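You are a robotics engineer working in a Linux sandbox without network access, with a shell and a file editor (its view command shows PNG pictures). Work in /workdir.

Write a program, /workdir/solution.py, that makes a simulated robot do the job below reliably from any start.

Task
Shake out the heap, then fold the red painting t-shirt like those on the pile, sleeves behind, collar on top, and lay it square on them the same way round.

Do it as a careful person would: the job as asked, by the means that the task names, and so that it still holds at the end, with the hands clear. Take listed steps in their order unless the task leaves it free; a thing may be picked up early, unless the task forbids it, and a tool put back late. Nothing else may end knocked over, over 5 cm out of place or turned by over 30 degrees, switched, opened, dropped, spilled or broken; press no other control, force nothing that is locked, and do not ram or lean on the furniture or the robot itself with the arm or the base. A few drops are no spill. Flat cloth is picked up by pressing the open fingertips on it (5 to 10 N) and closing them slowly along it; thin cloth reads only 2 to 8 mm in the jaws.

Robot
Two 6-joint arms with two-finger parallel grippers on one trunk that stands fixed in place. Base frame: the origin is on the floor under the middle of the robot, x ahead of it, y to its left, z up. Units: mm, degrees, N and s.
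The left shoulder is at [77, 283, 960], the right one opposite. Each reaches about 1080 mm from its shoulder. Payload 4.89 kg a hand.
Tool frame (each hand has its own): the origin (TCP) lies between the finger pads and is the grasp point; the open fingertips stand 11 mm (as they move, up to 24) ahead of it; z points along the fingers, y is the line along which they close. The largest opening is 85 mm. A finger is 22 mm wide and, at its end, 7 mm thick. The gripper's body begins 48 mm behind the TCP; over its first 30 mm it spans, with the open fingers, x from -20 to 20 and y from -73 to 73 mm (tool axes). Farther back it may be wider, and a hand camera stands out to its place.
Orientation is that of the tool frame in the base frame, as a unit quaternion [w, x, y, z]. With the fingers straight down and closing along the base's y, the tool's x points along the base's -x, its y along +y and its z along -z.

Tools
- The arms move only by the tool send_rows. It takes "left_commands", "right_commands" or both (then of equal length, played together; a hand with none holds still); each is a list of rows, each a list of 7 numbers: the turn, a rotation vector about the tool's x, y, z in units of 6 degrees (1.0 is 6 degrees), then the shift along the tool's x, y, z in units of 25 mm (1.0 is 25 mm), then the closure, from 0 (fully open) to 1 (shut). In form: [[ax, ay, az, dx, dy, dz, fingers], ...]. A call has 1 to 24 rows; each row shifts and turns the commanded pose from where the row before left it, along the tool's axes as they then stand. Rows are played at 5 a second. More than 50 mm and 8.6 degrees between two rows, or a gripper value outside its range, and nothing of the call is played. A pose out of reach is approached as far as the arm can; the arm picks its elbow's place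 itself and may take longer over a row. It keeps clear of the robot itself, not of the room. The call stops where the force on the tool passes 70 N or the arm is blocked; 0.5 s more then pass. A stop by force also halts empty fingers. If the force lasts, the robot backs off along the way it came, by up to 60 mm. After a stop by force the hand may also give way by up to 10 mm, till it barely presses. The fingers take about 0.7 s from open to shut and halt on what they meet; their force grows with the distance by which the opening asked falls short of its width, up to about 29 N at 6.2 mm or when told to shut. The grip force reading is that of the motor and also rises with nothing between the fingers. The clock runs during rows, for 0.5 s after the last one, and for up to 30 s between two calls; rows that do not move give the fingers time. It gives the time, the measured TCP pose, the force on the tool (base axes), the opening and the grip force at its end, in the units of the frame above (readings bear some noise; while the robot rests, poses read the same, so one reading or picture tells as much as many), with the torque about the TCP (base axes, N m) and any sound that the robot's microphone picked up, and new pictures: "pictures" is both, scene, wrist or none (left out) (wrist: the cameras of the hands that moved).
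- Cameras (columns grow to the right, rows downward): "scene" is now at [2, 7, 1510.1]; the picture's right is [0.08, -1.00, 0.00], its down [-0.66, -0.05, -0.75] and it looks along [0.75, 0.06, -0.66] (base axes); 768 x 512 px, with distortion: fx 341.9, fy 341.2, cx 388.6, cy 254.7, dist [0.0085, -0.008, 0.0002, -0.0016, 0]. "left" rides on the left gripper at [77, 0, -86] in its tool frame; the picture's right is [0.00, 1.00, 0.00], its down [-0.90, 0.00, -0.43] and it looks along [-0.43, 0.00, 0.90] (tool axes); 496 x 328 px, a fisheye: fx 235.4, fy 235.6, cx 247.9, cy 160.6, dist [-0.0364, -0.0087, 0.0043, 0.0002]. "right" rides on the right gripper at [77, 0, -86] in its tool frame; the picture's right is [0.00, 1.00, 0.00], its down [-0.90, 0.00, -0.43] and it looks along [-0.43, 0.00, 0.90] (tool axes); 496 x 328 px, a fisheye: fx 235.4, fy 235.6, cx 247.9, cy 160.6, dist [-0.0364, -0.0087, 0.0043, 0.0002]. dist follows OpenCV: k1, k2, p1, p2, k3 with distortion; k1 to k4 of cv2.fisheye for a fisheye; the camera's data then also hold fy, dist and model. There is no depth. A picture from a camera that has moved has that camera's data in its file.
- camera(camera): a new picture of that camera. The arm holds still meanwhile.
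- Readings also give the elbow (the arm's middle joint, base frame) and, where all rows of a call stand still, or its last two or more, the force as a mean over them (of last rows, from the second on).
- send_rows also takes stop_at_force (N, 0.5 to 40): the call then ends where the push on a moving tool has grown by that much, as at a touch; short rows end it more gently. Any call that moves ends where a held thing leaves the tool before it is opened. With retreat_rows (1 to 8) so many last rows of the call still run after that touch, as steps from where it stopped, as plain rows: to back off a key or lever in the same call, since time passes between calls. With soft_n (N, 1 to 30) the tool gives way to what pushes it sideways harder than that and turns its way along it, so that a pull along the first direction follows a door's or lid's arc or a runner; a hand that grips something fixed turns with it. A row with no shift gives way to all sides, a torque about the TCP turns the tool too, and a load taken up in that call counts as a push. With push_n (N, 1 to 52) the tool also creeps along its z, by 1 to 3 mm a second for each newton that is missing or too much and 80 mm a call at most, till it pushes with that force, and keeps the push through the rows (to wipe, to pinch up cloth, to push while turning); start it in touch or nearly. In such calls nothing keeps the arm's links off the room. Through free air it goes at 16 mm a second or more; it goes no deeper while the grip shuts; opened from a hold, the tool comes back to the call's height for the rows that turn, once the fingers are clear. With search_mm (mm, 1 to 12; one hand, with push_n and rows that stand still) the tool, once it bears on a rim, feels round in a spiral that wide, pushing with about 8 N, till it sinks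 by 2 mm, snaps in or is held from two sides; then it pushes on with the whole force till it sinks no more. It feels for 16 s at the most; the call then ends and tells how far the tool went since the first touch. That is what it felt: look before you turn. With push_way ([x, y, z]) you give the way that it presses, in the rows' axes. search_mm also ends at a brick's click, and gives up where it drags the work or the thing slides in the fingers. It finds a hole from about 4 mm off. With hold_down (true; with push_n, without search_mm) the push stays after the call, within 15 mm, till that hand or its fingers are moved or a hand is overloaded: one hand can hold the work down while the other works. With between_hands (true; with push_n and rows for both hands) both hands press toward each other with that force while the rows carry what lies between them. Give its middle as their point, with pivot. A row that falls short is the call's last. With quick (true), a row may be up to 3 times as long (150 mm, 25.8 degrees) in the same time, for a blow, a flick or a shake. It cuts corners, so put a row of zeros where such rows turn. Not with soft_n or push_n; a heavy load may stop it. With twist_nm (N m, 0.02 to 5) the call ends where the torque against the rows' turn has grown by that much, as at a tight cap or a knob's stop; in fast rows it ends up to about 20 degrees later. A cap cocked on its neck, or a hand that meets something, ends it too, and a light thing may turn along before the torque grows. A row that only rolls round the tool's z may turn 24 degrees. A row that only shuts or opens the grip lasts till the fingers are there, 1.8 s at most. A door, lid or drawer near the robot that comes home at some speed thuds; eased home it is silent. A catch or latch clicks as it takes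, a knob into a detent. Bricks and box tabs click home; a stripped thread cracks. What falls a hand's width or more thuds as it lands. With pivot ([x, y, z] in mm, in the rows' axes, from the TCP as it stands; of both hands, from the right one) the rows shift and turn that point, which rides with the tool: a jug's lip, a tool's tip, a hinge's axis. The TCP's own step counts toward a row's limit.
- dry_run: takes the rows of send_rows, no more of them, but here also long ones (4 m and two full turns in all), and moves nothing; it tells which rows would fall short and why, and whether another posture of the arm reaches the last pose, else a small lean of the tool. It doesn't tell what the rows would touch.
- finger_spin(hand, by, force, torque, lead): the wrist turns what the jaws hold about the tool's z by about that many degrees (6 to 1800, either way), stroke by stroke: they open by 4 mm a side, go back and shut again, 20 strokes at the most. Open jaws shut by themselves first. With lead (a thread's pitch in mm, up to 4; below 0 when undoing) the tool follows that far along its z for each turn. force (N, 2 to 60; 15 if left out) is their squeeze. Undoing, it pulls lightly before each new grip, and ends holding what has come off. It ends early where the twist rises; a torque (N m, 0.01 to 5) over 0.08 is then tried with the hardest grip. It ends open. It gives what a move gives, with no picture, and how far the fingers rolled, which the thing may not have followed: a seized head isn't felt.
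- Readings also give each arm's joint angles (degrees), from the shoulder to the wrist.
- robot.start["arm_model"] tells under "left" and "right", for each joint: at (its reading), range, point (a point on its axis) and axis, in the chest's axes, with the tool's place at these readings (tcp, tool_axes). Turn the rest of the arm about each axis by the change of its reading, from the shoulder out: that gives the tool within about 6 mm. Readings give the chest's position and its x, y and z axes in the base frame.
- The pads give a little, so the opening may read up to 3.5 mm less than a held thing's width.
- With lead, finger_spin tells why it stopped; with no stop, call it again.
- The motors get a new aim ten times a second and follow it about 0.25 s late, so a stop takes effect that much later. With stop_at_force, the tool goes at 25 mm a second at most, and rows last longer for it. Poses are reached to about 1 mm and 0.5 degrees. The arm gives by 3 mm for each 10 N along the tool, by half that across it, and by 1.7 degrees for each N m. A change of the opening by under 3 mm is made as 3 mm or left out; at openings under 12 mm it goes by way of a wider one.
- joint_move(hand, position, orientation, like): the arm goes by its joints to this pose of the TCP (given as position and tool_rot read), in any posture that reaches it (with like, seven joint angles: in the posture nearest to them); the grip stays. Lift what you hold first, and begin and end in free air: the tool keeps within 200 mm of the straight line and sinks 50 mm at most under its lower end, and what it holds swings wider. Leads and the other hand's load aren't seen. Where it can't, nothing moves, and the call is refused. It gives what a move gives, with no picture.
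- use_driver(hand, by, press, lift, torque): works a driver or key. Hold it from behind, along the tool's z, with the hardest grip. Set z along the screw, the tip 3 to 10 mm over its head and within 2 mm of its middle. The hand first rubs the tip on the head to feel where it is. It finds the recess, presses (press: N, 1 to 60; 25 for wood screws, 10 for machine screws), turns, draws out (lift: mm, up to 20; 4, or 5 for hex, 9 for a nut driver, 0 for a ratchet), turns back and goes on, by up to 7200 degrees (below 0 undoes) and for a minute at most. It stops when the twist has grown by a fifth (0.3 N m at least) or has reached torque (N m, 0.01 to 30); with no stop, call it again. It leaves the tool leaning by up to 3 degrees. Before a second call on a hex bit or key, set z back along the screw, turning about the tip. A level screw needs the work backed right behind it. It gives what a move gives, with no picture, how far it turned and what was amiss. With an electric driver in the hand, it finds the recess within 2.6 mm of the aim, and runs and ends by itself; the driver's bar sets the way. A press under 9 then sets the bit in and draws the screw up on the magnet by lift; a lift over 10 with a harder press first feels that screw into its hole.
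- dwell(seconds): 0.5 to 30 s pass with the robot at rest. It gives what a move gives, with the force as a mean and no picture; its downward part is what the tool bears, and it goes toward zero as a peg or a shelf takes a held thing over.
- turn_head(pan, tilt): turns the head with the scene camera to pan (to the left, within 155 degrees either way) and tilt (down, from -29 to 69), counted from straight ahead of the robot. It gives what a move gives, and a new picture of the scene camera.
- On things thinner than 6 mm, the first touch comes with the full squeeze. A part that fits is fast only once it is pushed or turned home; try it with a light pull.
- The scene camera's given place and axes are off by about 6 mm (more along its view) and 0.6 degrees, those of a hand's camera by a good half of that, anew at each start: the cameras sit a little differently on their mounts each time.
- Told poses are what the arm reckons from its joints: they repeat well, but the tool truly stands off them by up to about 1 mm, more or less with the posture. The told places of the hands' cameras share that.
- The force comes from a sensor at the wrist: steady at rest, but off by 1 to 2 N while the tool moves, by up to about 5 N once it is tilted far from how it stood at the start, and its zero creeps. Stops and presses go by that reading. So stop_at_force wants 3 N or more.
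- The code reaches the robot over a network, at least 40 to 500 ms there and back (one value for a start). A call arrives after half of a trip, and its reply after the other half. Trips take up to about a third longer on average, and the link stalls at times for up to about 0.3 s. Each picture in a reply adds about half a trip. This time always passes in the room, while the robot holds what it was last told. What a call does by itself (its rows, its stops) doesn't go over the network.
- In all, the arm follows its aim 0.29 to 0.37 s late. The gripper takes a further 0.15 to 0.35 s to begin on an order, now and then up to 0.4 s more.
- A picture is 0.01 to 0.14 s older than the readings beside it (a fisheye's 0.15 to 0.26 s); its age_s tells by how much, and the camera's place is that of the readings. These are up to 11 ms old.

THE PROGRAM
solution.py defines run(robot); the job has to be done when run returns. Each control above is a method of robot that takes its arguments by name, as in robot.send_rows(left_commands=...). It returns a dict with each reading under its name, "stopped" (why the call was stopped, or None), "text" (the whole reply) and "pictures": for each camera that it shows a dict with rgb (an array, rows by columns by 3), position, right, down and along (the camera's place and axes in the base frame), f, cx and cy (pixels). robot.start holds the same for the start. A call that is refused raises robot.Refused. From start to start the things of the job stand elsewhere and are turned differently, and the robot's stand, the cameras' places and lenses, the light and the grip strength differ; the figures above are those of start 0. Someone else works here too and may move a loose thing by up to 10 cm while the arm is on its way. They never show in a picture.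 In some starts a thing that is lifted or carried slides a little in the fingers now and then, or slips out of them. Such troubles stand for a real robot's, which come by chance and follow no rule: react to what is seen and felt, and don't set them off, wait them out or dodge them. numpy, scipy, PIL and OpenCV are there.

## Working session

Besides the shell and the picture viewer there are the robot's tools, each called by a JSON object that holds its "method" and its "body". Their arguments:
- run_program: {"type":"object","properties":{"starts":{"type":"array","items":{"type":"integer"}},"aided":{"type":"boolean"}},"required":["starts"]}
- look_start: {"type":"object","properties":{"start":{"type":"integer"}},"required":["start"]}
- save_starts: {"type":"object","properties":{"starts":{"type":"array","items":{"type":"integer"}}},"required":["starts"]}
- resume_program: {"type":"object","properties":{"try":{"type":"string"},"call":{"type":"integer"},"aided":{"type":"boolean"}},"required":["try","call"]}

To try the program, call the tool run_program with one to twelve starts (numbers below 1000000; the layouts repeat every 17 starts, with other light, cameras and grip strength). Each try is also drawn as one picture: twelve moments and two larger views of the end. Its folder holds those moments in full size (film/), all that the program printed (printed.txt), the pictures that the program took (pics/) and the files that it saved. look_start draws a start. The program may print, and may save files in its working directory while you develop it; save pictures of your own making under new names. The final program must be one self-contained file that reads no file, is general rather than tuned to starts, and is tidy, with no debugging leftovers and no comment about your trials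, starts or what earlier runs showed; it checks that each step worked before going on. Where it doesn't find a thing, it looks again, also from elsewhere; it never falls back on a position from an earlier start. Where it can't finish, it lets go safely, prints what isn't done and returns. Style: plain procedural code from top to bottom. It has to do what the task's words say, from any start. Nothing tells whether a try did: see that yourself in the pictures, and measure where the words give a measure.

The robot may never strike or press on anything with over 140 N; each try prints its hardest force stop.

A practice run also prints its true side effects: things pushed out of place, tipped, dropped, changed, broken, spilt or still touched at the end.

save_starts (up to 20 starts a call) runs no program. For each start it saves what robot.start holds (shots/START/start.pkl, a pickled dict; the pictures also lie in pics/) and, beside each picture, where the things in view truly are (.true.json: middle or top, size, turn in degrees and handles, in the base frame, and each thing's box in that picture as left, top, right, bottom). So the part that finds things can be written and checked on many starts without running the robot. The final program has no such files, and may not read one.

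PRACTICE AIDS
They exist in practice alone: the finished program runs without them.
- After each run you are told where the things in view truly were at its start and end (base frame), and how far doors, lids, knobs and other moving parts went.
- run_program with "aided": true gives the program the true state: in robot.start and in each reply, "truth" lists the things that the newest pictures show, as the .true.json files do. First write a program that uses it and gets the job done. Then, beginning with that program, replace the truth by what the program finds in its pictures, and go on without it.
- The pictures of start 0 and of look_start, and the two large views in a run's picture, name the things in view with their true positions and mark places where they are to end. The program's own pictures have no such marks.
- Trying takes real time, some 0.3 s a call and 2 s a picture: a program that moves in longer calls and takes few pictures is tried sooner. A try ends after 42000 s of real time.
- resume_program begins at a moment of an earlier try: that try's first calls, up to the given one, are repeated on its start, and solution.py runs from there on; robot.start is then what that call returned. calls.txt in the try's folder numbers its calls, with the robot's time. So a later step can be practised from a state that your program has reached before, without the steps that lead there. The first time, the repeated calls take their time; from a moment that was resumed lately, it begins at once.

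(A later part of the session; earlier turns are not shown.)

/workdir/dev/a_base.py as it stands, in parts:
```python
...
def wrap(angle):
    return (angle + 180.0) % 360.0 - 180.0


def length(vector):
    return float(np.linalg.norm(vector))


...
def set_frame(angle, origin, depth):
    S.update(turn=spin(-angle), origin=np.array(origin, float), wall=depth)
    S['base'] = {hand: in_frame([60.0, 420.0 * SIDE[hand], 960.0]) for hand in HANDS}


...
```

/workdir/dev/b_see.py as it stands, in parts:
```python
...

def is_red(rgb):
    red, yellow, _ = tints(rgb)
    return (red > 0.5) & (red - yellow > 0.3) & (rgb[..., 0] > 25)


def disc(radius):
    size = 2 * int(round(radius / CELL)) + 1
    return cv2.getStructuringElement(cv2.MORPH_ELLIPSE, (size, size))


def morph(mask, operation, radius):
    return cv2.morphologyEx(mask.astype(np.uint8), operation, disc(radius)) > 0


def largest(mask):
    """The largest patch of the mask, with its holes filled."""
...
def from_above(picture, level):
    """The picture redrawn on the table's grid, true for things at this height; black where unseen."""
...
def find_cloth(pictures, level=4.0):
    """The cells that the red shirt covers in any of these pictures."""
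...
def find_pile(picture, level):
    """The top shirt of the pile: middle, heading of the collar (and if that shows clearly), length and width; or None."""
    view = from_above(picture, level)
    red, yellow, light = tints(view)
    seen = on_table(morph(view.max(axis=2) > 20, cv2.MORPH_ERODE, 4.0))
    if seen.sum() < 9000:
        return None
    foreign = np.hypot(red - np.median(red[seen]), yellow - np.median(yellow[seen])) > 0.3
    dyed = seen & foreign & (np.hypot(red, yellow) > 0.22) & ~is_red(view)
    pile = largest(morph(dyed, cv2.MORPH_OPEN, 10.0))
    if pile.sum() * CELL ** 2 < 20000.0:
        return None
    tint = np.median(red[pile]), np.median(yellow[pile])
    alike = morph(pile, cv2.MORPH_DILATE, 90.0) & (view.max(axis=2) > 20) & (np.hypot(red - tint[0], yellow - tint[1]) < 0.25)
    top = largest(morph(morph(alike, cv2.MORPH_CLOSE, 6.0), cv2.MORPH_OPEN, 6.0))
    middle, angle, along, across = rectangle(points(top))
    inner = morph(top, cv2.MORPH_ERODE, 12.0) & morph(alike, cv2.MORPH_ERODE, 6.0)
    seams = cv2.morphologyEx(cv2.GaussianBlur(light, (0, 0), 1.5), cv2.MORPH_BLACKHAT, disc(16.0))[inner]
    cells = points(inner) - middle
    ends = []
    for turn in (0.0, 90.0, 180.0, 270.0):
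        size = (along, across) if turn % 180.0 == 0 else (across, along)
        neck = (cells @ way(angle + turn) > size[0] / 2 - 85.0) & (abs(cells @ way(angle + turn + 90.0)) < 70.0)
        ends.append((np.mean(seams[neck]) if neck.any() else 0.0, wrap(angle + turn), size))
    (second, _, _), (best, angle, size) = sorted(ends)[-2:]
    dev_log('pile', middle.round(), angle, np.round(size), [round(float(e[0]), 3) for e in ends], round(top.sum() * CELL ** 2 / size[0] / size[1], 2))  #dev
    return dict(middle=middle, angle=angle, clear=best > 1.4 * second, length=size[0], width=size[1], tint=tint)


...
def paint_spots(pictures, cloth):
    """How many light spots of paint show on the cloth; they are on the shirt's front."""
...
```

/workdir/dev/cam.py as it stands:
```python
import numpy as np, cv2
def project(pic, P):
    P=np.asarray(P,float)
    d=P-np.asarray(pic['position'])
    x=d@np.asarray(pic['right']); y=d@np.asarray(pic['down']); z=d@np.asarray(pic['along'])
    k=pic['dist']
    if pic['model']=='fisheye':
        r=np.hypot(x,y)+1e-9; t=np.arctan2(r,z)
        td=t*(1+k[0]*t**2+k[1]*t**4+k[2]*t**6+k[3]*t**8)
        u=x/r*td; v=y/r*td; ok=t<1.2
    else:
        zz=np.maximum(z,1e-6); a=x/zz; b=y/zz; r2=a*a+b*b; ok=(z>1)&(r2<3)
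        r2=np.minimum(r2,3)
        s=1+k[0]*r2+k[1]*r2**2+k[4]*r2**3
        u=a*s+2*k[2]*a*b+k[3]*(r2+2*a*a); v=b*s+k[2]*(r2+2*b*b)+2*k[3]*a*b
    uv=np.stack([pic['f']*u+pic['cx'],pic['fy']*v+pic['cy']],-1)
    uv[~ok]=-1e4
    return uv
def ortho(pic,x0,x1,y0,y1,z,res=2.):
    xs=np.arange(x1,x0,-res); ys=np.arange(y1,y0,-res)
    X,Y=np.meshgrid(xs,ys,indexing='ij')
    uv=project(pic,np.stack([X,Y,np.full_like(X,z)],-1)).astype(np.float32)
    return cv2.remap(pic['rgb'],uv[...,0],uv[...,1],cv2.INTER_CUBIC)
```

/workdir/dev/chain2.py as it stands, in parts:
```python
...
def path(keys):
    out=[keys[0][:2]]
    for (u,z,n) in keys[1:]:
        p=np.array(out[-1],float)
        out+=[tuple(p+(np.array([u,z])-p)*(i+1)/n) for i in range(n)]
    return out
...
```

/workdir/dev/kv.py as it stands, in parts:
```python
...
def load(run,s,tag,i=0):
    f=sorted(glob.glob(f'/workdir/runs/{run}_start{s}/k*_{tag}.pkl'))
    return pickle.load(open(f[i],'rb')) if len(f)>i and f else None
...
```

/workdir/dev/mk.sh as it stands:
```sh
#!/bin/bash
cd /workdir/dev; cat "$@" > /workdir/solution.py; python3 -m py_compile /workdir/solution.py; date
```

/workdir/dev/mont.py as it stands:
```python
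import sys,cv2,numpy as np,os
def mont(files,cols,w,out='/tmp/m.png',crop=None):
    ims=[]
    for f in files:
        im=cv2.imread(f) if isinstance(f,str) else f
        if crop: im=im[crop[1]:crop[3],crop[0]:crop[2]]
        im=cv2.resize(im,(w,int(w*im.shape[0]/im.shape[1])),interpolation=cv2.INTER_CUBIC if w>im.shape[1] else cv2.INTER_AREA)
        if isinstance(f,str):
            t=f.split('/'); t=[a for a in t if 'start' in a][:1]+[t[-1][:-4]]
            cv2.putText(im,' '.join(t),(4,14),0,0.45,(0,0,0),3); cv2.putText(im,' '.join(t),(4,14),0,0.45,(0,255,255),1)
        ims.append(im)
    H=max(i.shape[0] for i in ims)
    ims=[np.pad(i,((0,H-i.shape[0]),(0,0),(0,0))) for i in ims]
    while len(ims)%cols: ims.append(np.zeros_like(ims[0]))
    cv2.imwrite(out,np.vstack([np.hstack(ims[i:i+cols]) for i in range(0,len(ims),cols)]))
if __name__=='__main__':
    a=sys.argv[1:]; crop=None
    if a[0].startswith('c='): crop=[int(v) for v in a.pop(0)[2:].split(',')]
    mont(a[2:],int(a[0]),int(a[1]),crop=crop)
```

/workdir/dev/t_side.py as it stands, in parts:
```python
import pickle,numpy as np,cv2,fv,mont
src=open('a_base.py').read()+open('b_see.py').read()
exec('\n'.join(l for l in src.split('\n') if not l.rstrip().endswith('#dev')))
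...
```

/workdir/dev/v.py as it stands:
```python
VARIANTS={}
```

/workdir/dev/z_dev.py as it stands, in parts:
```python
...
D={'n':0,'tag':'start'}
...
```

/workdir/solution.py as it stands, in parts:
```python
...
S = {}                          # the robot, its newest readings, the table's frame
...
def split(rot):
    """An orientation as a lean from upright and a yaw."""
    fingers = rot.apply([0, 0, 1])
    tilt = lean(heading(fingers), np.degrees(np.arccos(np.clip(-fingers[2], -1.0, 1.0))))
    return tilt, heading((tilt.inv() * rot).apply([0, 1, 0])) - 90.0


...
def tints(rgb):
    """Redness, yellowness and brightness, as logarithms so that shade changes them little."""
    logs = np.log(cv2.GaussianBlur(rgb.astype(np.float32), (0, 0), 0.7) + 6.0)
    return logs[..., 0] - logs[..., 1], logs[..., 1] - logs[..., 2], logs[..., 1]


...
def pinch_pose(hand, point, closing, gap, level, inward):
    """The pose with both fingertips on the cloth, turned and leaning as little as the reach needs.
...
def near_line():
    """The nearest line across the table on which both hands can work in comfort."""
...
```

View /tmp/m.png

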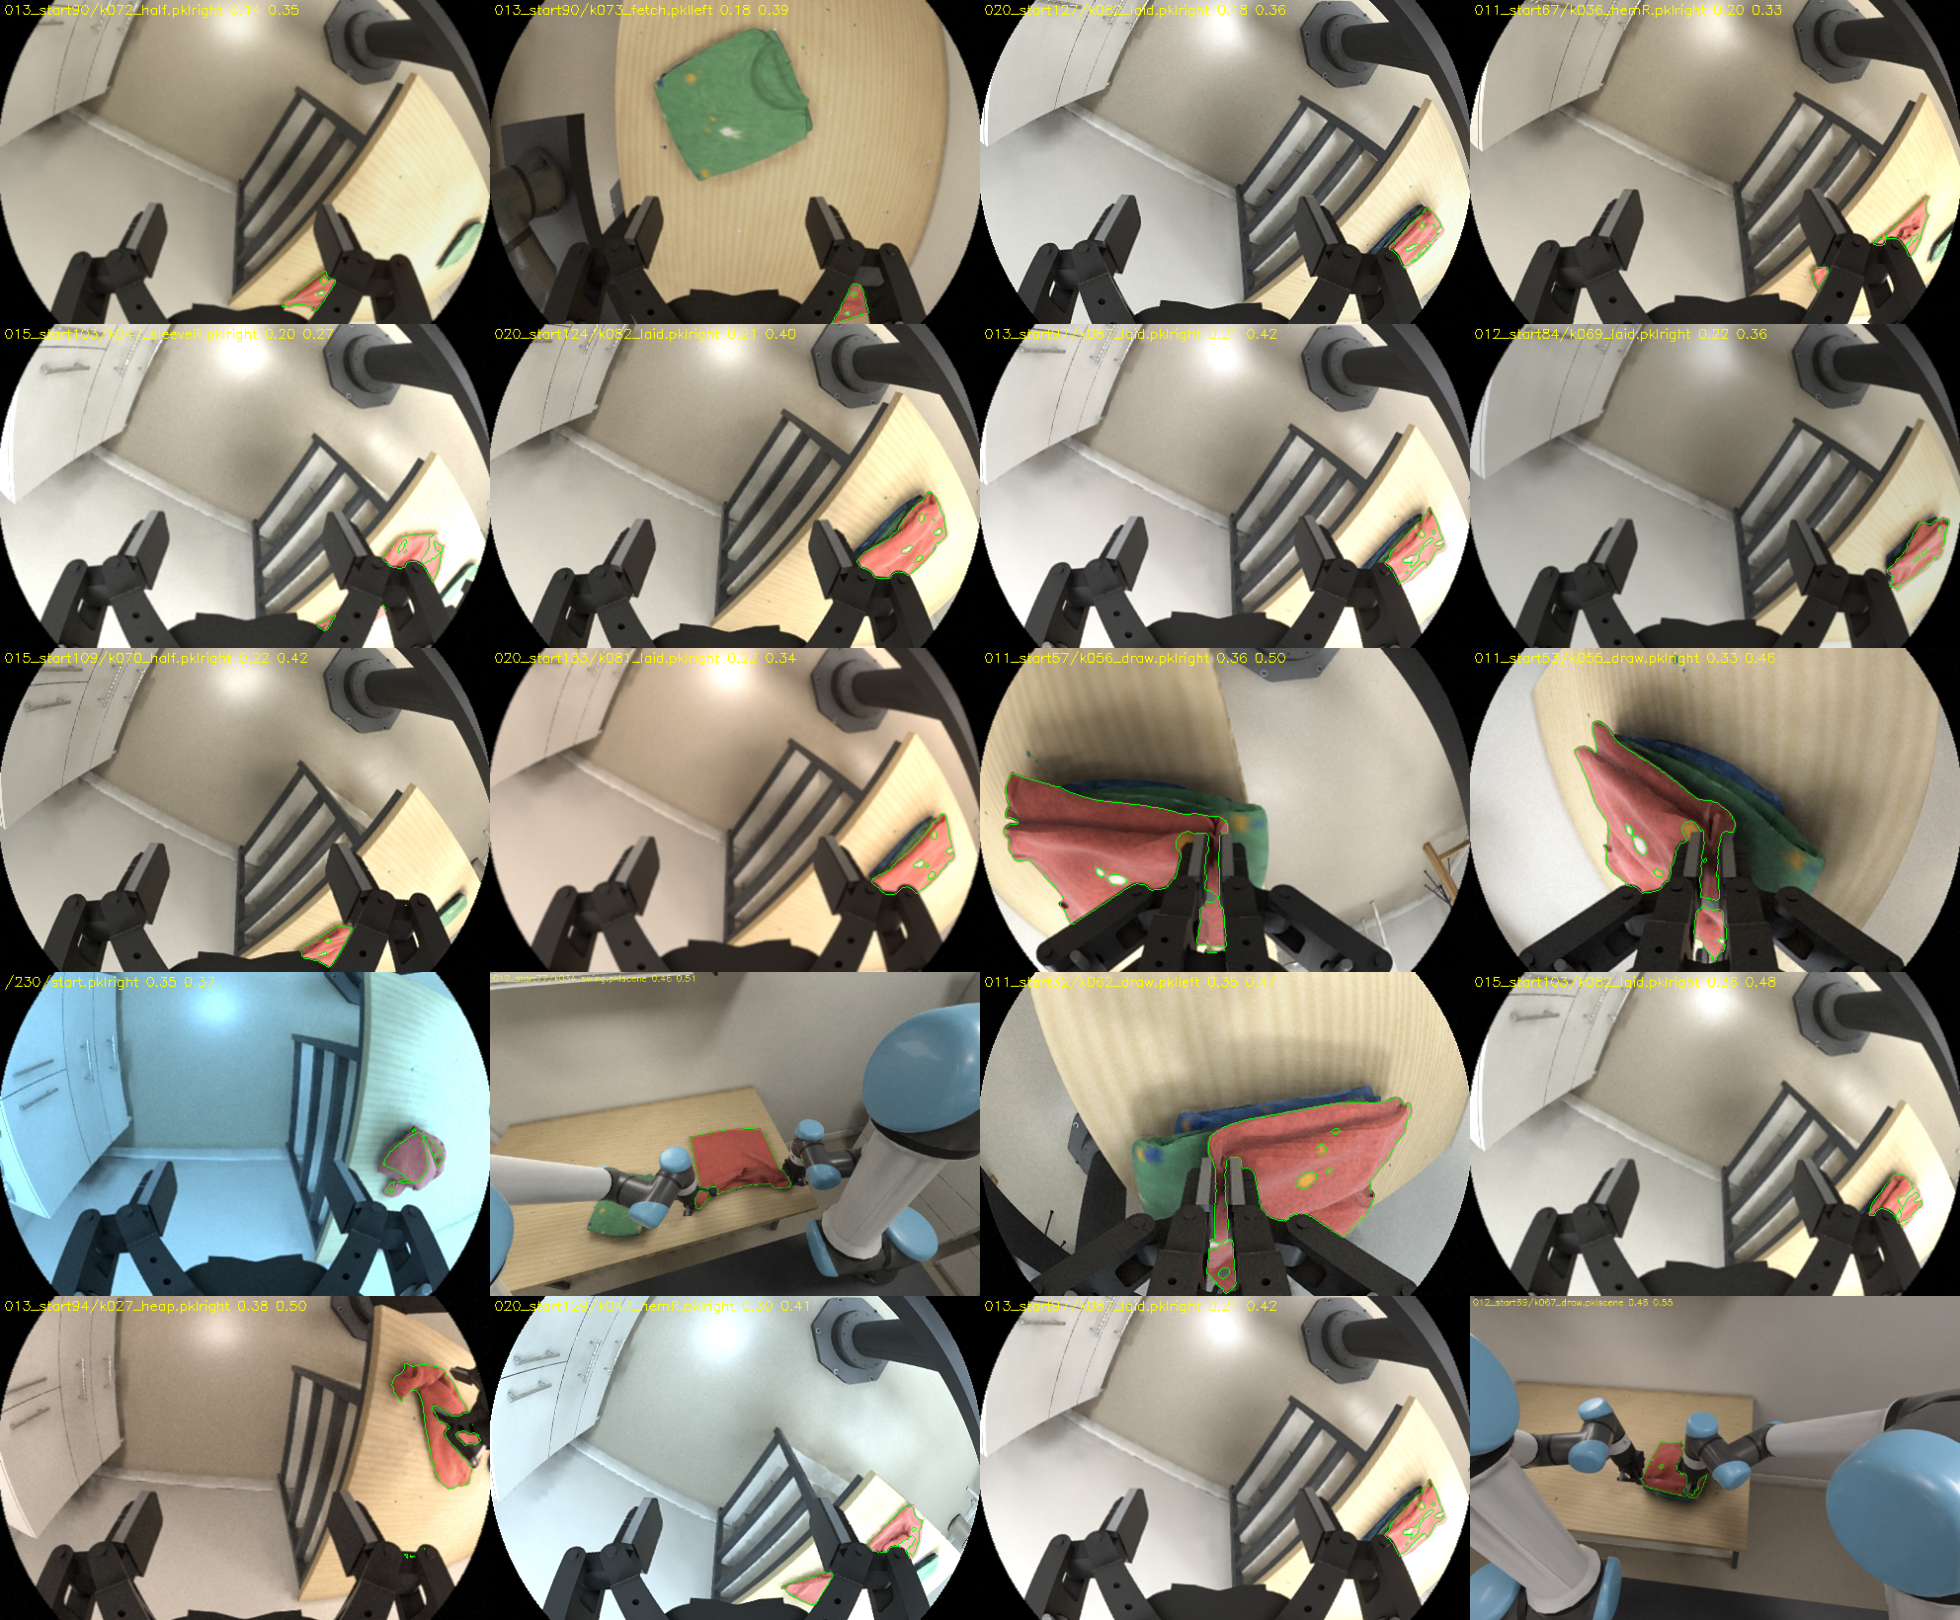

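```bash
cd /workdir/dev; cat > /tmp/t.py <<'E'
import sys,pickle,cv2,glob,numpy as np
sys.path.insert(0,'/workdir'); sys.path.insert(0,'/workdir/dev')
import solution as M, mont
out=[]
for f in sorted(glob.glob('/workdir/shots/*/start.pkl')):
    r=pickle.load(open(f,'rb'))
    for cam,p in r['pictures'].items():
        rgb=p['rgb']; red,yel,li=M.tints(rgb); lit=rgb[...,0]>60
        plain=lit&(abs(red-yel+0.1)<0.25)
        out.append((f.split('/')[-2],cam,np.median(red[plain]),np.median(yel[plain]),np.median(rgb[...,1][lit]),np.mean(rgb.max(axis=2)>250)))
for cam in ('scene','left','right'):
    o=sorted([x for x in out if x[1]==cam],key=lambda x:x[2]+x[3]); A=np.array([x[2:] for x in o])
    print(cam,len(o),'pct',np.percentile(A,[0,5,50,95,100],axis=0).round(2).T.tolist())
    print('   ',[(x[0],round(float(x[2]),2),round(float(x[3]),2)) for x in o[:5]+o[-4:]])
E
python3 /tmp/t.py
cat > /tmp/t2.py <<'E'
import sys,pickle,cv2,glob,numpy as np
sys.path.insert(0,'/workdir')
import solution as M
for d in sorted(glob.glob('/workdir/runs/01[345]_*')+glob.glob('/workdir/runs/020_*')):
    L={}
    for f in sorted(glob.glob(d+'/k*.pkl')):
        for cam,p in pickle.load(open(f,'rb'))['pictures'].items():
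            rgb=p['rgb']; red,yel,li=M.tints(rgb); m=(rgb.max(axis=2)<70)&(rgb.min(axis=2)>22); m[:200]=False
            if cam!='scene' and m.sum()>500: L.setdefault(cam,[]).append(np.median(red[m]+yel[m]))
    print(d[14:],{c:np.percentile(v,[0,50,100]).round(2).tolist() for c,v in L.items()})
E
python3 /tmp/t2.py | tail -14
```

```text
scene 97 pct [[-0.08, -0.02, 0.04, 0.09, 0.27], [-0.02, 0.01, 0.07, 0.14, 0.2], [120.0, 125.6, 140.0, 157.0, 168.0], [0.0, 0.0, 0.0, 0.02, 0.07]]
    [('211', -0.08, -0.02), ('222', -0.05, -0.01), ('208', -0.04, -0.01), ('206', -0.01, 0.0), ('265', -0.02, 0.01), ('212', 0.1, 0.15), ('236', 0.19, 0.15), ('259', 0.17, 0.19), ('278', 0.27, 0.2)]
left 97 pct [[-0.05, 0.03, 0.09, 0.14, 0.25], [0.0, 0.11, 0.21, 0.27, 0.34], [91.0, 148.0, 181.0, 211.4, 246.0], [0.0, 0.0, 0.0, 0.35, 0.54]]
    [('206', 0.0, 0.0), ('220', -0.05, 0.11), ('224', 0.02, 0.08), ('275', 0.04, 0.11), ('221', 0.03, 0.14), ('201', 0.17, 0.26), ('212', 0.16, 0.28), ('274', 0.15, 0.28), ('233', 0.25, 0.34)]
right 97 pct [[-0.32, -0.02, 0.04, 0.08, 0.11], [-0.1, 0.03, 0.1, 0.15, 0.19], [122.0, 137.8, 161.0, 191.2, 211.0], [0.0, 0.0, 0.02, 0.18, 0.22]]
    [('230', -0.32, -0.1), ('271', -0.06, 0.03), ('208', -0.02, 0.0), ('266', -0.05, 0.04), ('263', -0.03, 0.02), ('9', 0.07, 0.15), ('223', 0.07, 0.16), ('219', 0.08, 0.17), ('232', 0.09, 0.19)]
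015_start115 {}
015_start117 {'right': [0.02, 0.04, 0.08], 'left': [0.09, 0.11, 0.22]}
020_start120 {'right': [0.19, 0.2, 0.29], 'left': [0.09, 0.12, 0.2]}
020_start122 {'right': [0.1, 0.12, 0.3], 'left': [0.13, 0.16, 0.26]}
020_start123 {'right': [0.08, 0.09, 0.19], 'left': [-0.03, -0.01, 0.08]}
020_start124 {'right': [0.09, 0.1, 0.18], 'left': [0.13, 0.16, 0.25]}
020_start127 {'right': [0.04, 0.06, 0.15], 'left': [0.08, 0.12, 0.2]}
020_start129 {'right': [-0.14, -0.11, 0.02], 'left': [0.04, 0.06, 0.14]}
020_start131 {'right': [0.04, 0.05, 0.13], 'left': [0.1, 0.12, 0.22]}
020_start132 {'right': [0.04, 0.08, 0.14], 'left': [0.09, 0.1, 0.18]}
020_start133 {'right': [0.21, 0.22, 0.3], 'left': [0.11, 0.13, 0.22]}
020_start134 {'right': [0.04, 0.07, 0.13], 'left': [0.03, 0.05, 0.13]}
020_start135 {'right': [0.09, 0.1, 0.22], 'left': [0.02, 0.05, 0.14]}
020_start149 {'right': [0.16, 0.17, 0.31], 'left': [0.22, 0.23, 0.33]}
```

```bash
cd /workdir/dev; cp b_see.py b_see_020.py; cp c_steps.py c_steps_020.py; cp a_base.py a_base_020.py; cp ../solution.py sol_020.py; python3 - <<'E'
s=open('b_see.py').read()
old=s[s.index('def is_red(rgb):'):s.index('def disc(radius):')]
new='''def is_red(rgb):
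    """Where a picture shows red. A colour cast shifts redness and yellowness alike, and shows on plain things."""
    red, yellow, _ = tints(rgb)
    lit = rgb[..., 0] > 25
    plain = lit & (abs(red - yellow + 0.1) < 0.2)
    cast = np.median(red[plain]) if plain.any() else 0.0
    return lit & (red - cast > 0.17) & (red - yellow > 0.22)


'''
s=s.replace(old,new)
old=s[s.index("    foreign = np.hypot("):s.index("    pile = largest(morph(dyed")]
new="    dyed = seen & (abs(red - yellow - np.median((red - yellow)[seen])) > 0.3) & ~is_red(view)\n"
s=s.replace(old,new)
open('b_see.py','w').write(s)
E
./mk.sh a_base.py b_see.py c_steps.py z_dev.py v.py
cat > t_cast.py <<'E'
# robustness of the vision against casts, paleness, exposure
import sys,pickle,cv2,glob,numpy as np,io
from multiprocessing import Pool
sys.path.insert(0,'/workdir'); sys.path.insert(0,'/workdir/dev')
import solution as M, sol_020 as O
for m in (M,O): m.D['log']=open('/dev/null','w')
def alter(p,k):
    a=p['rgb'].astype(np.float32)
    gains,sat,ex={'0':((1,1,1),1,1),'blue':((0.72,1,1.2),1,1),'warm':((1.2,1,0.85),1,1),'pale':((1,1,1),0.75,1),'bright':((1,1,1),1,1.3),'dark':((1,1,1),1,0.55),'vivid':((1,1,1),1.3,1)}[k]
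    g=a@np.array([.3,.59,.11],np.float32); a=(g[...,None]+(a-g[...,None])*sat)*np.array(gains,np.float32)*ex
    return dict(p,rgb=np.clip(a,0,255).astype(np.uint8))
KS=('0','blue','warm','pale','bright','dark','vivid')
def one(d):
    out=[]
    def load(f):
        r=pickle.load(open(f,'rb'))
        for m in (M,O): m.set_frame(*r['frame'])
        return r['pictures']
    fs=sorted(glob.glob(d+'/k*_start.pkl'))
    if len(fs)>=3:
        p=load(fs[-1])['left']; ref=O.find_pile(p,34.)
        for k in KS:
            q=M.find_pile(alter(p,k),34.)
            out.append((d,'pile',k,None if q is None else (M.length(q['middle']-ref['middle']),abs(M.wrap(q['angle']-ref['angle'])),q['length']-ref['length'],q['width']-ref['width'],q['clear'])))
    for tag in ('flat','sleeves','diag'):
        for f in sorted(glob.glob(d+f'/k*_{tag}.pkl'))[-1:]:
            P=load(f); P=[P[h] for h in M.HANDS if h in P]
            if len(P)<2: continue
            ref=O.find_cloth(P); rs=O.paint_spots(P,ref)
            for k in KS:
                Q=[alter(p,k) for p in P]; c=M.find_cloth(Q)
                out.append((d,tag,k,((c&~M.morph(ref,cv2.MORPH_DILATE,6)).sum()*4,(ref&~M.morph(c,cv2.MORPH_DILATE,6)).sum()*4,(c.sum()-ref.sum())*4/2000,rs,M.paint_spots(Q,c))))
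    return out
if __name__=='__main__':
    with Pool(2) as P: R=sum(P.map(one,sorted(glob.glob('/workdir/runs/01[345]_*')+glob.glob('/workdir/runs/020_*'))),[])
    pickle.dump(R,open('/tmp/cast.pkl','wb'))
    for k in KS:
        a=[r[3] for r in R if r[1]=='pile' and r[2]==k]; A=np.array([x for x in a if x],float)
        print('pile',k,len(a),'none',sum(x is None for x in a),'max',A[:,:2].max(0).round(1),'dsize',np.percentile(A[:,2:4],[0,50,100],axis=0).round().T.tolist(),'unclear',(A[:,4]==0).sum())
    for k in KS:
        A=np.array([r[3] for r in R if r[1]!='pile' and r[2]==k],float)
        print('cloth',k,len(A),'extra',np.percentile(A[:,0],[90,100]).round(),'lost',np.percentile(A[:,1],[90,100]).round(),'edge mm',np.percentile(A[:,2],[0,50,100]).round(1),'spots back max',A[A[:,3]==0,4].max(),'front min',A[A[:,3]>=6,4].min())
E
time python3 t_cast.py
```

```text
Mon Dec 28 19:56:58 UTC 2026
pile 0 47 none 0 max [0.1 0.1] dsize [[-0.0, 0.0, 0.0], [-0.0, 0.0, 0.0]] unclear 0
pile blue 47 none 0 max [0.2 0.1] dsize [[-0.0, 0.0, 0.0], [-0.0, 0.0, 0.0]] unclear 0
pile warm 47 none 0 max [0.2 0.1] dsize [[-0.0, -0.0, 0.0], [-0.0, -0.0, 0.0]] unclear 0
pile pale 47 none 0 max [1.3 0.3] dsize [[0.0, 3.0, 4.0], [0.0, 3.0, 3.0]] unclear 0
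pile bright 47 none 0 max [0.3 0.1] dsize [[-1.0, -0.0, 0.0], [-0.0, -0.0, 0.0]] unclear 0
pile dark 47 none 0 max [0.8 0.1] dsize [[-0.0, 0.0, 1.0], [-0.0, 0.0, 2.0]] unclear 0
pile vivid 47 none 0 max [1.  0.3] dsize [[-4.0, -2.0, -0.0], [-4.0, -2.0, -1.0]] unclear 0Traceback (most recent call last):
  File "/workdir/dev/t_cast.py", line 42, in <module>
    print('cloth',k,len(A),'extra',np.percentile(A[:,0],[90,100]).round(),'lost',np.percentile(A[:,1],[90,100]).round(),'edge mm',np.percentile(A[:,2],[0,50,100]).round(1),'spots back max',A[A[:,3]==0,4].max(),'front min',A[A[:,3]>=6,4].min())
                                                                                                                                                                                                                              ~~~~~~~~~~~~~~~~~~^^
    return umr_minimum(a, axis, None, out, keepdims, initial, where)
ValueError: zero-size array to reduction operation minimum which has no identity

real	1m3.449s
user	1m47.607s
sys	0m15.418s
```

```bash
cd /workdir/dev; python3 - <<'E'
s=open('t_cast.py').read()
s=s.replace("for f in sorted(glob.glob(d+f'/k*_{tag}.pkl'))[-1:]:","for f in sorted(glob.glob(d+f'/k*_{tag}.pkl')):").replace("if len(P)<2: continue","if len(P)<2 or P[0]['position'][2]<1090: continue").replace("out.append((d,tag,k,((c","out.append((f,tag,k,((c")
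open('t_cast.py','w').write(s)
E
time python3 t_cast.py | grep cloth
```

```text
cloth 0 114 extra [ 596. 3636.] lost [0. 0.] edge mm [0.9 1.8 4.9] spots back max 1.0 front min 5.0
cloth blue 114 extra [  86. 2800.] lost [ 0. 52.] edge mm [-1.5 -0.2  3.2] spots back max 4.0 front min 5.0
cloth warm 114 extra [ 422. 3572.] lost [0. 0.] edge mm [0.9 1.7 4.9] spots back max 2.0 front min 5.0
cloth pale 114 extra [ 355. 3200.] lost [0. 0.] edge mm [0.4 1.1 4.3] spots back max 2.0 front min 4.0
cloth bright 114 extra [ 203. 3352.] lost [  56. 5920.] edge mm [-5.   1.2  4.6] spots back max 3.0 front min 5.0
cloth dark 114 extra [ 577. 3628.] lost [0. 0.] edge mm [0.9 1.7 4.9] spots back max 1.0 front min 5.0
cloth vivid 114 extra [ 800. 3996.] lost [0. 0.] edge mm [1.1 2.1 5.4] spots back max 2.0 front min 5.0
real	1m15.236s
user	2m8.506s
sys	0m17.808s
```

```bash
cd /workdir/dev; cat > /tmp/t.py <<'E'
import sys,pickle,cv2,numpy as np
sys.path.insert(0,'/workdir'); sys.path.insert(0,'/workdir/dev')
from t_cast import *
import mont
R=pickle.load(open('/tmp/cast.pkl','rb')); R=[r for r in R if r[1]!='pile']
sel=sorted([r for r in R if r[2]=='0'],key=lambda r:-r[3][0])[:8]+sorted([r for r in R if r[3][3]==0],key=lambda r:-r[3][4])[:4]
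ims=[]
for f,tag,k,v in sel:
    r=pickle.load(open(f,'rb'))
    for m in (M,O): m.set_frame(*r['frame'])
    P=[r['pictures'][h] for h in M.HANDS]; Q=[alter(p,k) for p in P]
    old=O.find_cloth(P); new=M.find_cloth(Q)
    for q in Q:
        a=M.from_above(q,4.)[:,:,::-1].copy()
        a=cv2.resize(a,None,fx=2,fy=2)
        for m,c in ((old,(255,0,0)),(new,(0,255,0))):
            cv2.drawContours(a,cv2.findContours(cv2.resize(m.astype(np.uint8),None,fx=2,fy=2,interpolation=0),cv2.RETR_LIST,cv2.CHAIN_APPROX_NONE)[0],-1,c,1)
        a=np.ascontiguousarray(a[60:720,120:740][::-1,::-1])
        cv2.putText(a,f[14:]+' '+k+str(np.round(v).astype(int).tolist()),(4,20),0,0.6,(0,255,255),2); ims.append(a)
mont.mont(ims,6,330)
E
python3 /tmp/t.py
```

```text
(no output)
```

View /tmp/m.png

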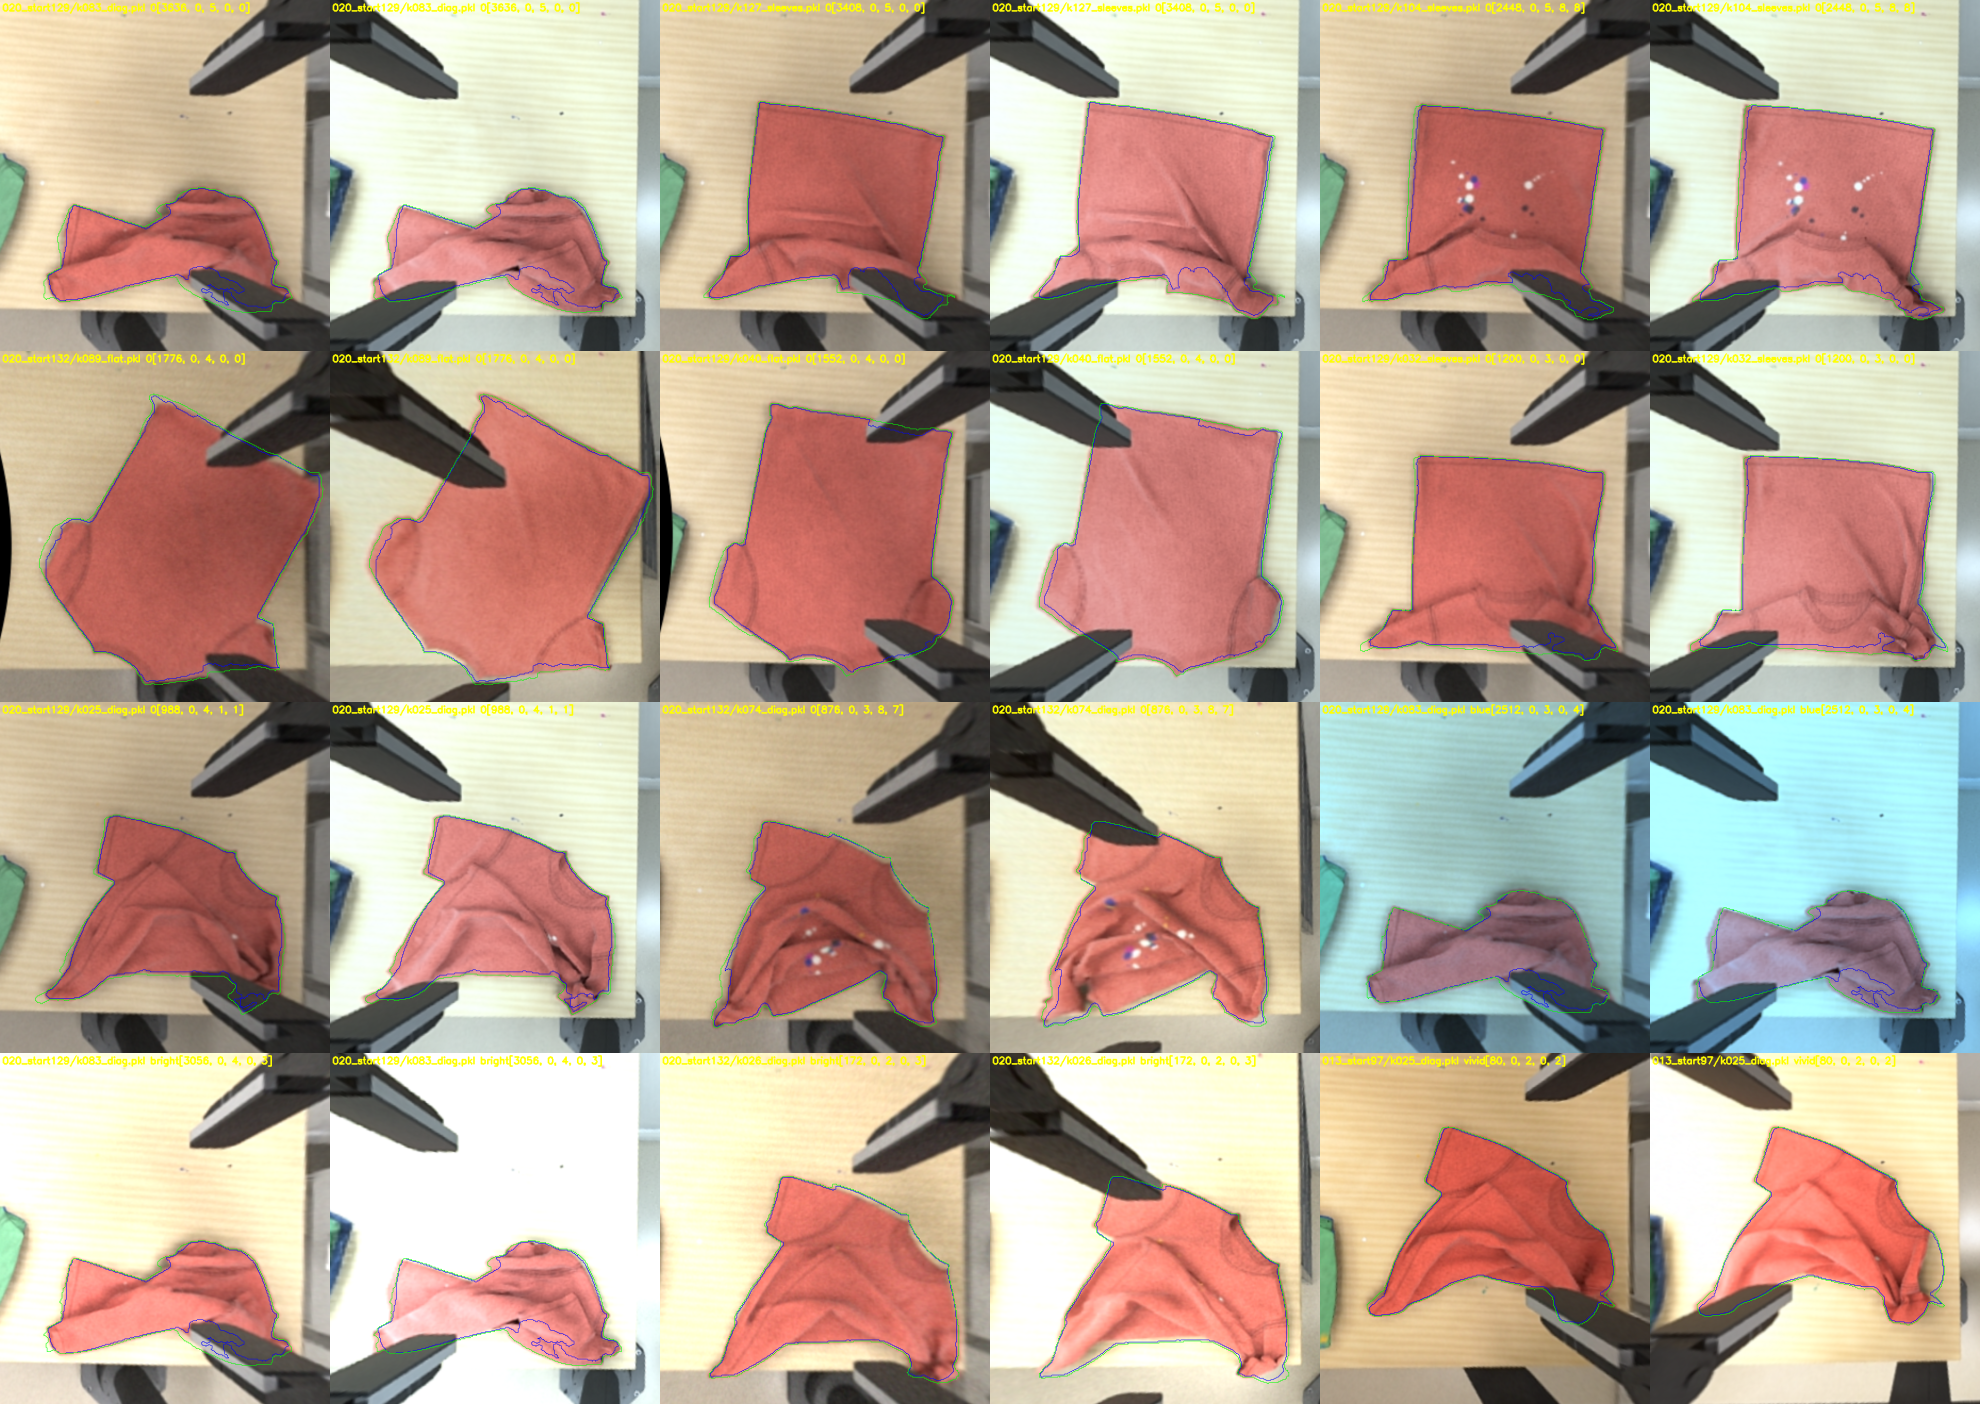

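```bash
cd /workdir/dev; cat > /tmp/t.py <<'E'
import sys,pickle,cv2,glob,numpy as np
sys.path.insert(0,'/workdir'); sys.path.insert(0,'/workdir/dev')
import solution as M
M.D['log']=open('/dev/null','w')
seen={}
for d in sorted(glob.glob('/workdir/runs/01[345]_*')+glob.glob('/workdir/runs/020_*'))[::-1]:
    s=int(d.split('start')[1]); fs=sorted(glob.glob(d+'/k*heap.pkl'))
    if s%17 in seen or not fs: continue
    r=pickle.load(open(fs[0],'rb')); M.set_frame(*r['frame']); seen[s%17]=1
    def lim(hand,y):
        for x in range(700,100,-10):
            try:
                a=M.pinch_pose(hand,np.array([x,y,0.]),0.,45.,4.,None); return x
            except M.Trouble: pass
    M.S['now']=r
    print('L%d'%(s%17),s,'angle',round(r['frame'][0]),'bases',M.S['base']['left'][:2].round(),M.S['base']['right'][:2].round(),'near',M.near_line(),'right reach x at y=50,100,150',[lim('right',y) for y in (50,100,150)],'left at y=100,400',[lim('left',y) for y in (100,400)])
E
python3 /tmp/t.py | sort -V; grep -E "^place|shape flat|^lay|guard" -A0 ../runs/020_start132/log.txt | cut -c1-150 | head -20; grep -A2 "shape flat" ../runs/020_start132/log.txt ../runs/020_start149/log.txt | cut -c1-200; python3 ov.py b=-100,560,-40,600 020 5 380 4 25,26,32,33,81,88,89,96,97 132
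```

```text
L0 102 angle 0 bases [-379.  505.] [-375. -335.] near 35.0 right reach x at y=50,100,150 [600, 580, 560] left at y=100,400 [590, 670]
L1 120 angle 0 bases [-228.  461.] [-231. -379.] near 75.0 right reach x at y=50,100,150 [700, 700, 680] left at y=100,400 [700, 700]
L2 104 angle -45 bases [-390.  131.] [ 206. -461.] near 40.0 right reach x at y=50,100,150 [700, 700, 700] left at y=100,400 [660, 630]
L3 122 angle -45 bases [-398.  133.] [ 196. -461.] near 35.0 right reach x at y=50,100,150 [700, 700, 700] left at y=100,400 [650, 620]
L4 123 angle 0 bases [-185.  511.] [-189. -329.] near 115.0 right reach x at y=50,100,150 [700, 700, 700] left at y=100,400 [700, 700]
L5 124 angle 0 bases [-185.  606.] [-181. -234.] near 90.0 right reach x at y=50,100,150 [700, 700, 700] left at y=100,400 [700, 700]
L6 108 angle -45 bases [-504.  315.] [  92. -276.] near 110.0 right reach x at y=50,100,150 [700, 700, 700] left at y=100,400 [520, 550]
L7 109 angle 0 bases [-292.  512.] [-299. -328.] near 35.0 right reach x at y=50,100,150 [680, 660, 640] left at y=100,400 [680, 700]
L8 127 angle 1 bases [-142.  464.] [-153. -376.] near 160.0 right reach x at y=50,100,150 [700, 700, 700] left at y=100,400 [700, 700]
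L9 111 angle 0 bases [-183.  816.] [-187.  -24.] near 110.0 right reach x at y=50,100,150 [700, 700, 700] left at y=100,400 [590, 700]
L10 129 angle 1 bases [-388.  516.] [-399. -324.] near 35.0 right reach x at y=50,100,150 [590, 570, 540] left at y=100,400 [580, 660]
L11 113 angle 0 bases [-286.  300.] [-279. -540.] near 35.0 right reach x at y=50,100,150 [590, 560, 520] left at y=100,400 [700, 700]
L12 131 angle 0 bases [-180.  496.] [-172. -344.] near 125.0 right reach x at y=50,100,150 [700, 700, 700] left at y=100,400 [700, 700]
L13 149 angle 0 bases [-433.  263.] [-436. -577.] near 35.0 right reach x at y=50,100,150 [410, 370, 330] left at y=100,400 [600, 610]
L14 133 angle 1 bases [-166.  553.] [-177. -287.] near 130.0 right reach x at y=50,100,150 [700, 700, 700] left at y=100,400 [700, 700]
L15 134 angle 0 bases [-294.  506.] [-294. -334.] near 35.0 right reach x at y=50,100,150 [690, 670, 640] left at y=100,400 [680, 700]
L16 135 angle 0 bases [-132.  463.] [-136. -377.] near 170.0 right reach x at y=50,100,150 [700, 700, 700] left at y=100,400 [700, 700]
place (np.float64(1198.8357047197303), array([ 20., 350.,   0.]), -28.0)
--
place (np.float64(1198.8357047197303), array([ 20., 350.,   0.]), -28.0)
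--
shape flat [  0. 345.] -28.3 len 475 
--
place (np.float64(1198.8357047197303), array([ 20., 350.,   0.]), -28.0)
../runs/020_start132/log.txt:shape flat [  0. 345.] -28.3 len 475 
../runs/020_start132/log.txt-     L [107, 145, 183, 210, 221, 223, 223, 220, 227, 216, 180, 180, 179, 178, 178, 178, 177, 177, 176, 175, 177, 177, 187] 
../runs/020_start132/log.txt-     R [-92, -116, -135, -147, -186, -223, -259, -242, -227, -213, -177, -177, -177, -177, -178, -178, -178, -178, -180, -180, -177, -175, -172]
--
../runs/020_start149/log.txt:shape flat [  3. 321.] -23.8 len 462 
../runs/020_start149/log.txt-     L [113, 152, 194, 224, 229, 224, 223, 220, 221, 195, 182, 181, 180, 178, 177, 176, 176, 175, 174, 174, 176, 177] 
../runs/020_start149/log.txt-     R [-78, -112, -147, -218, -219, -210, -201, -193, -186, -177, -177, -177, -177, -177, -178, -178, -178, -176, -175, -174, -175, -173]
```

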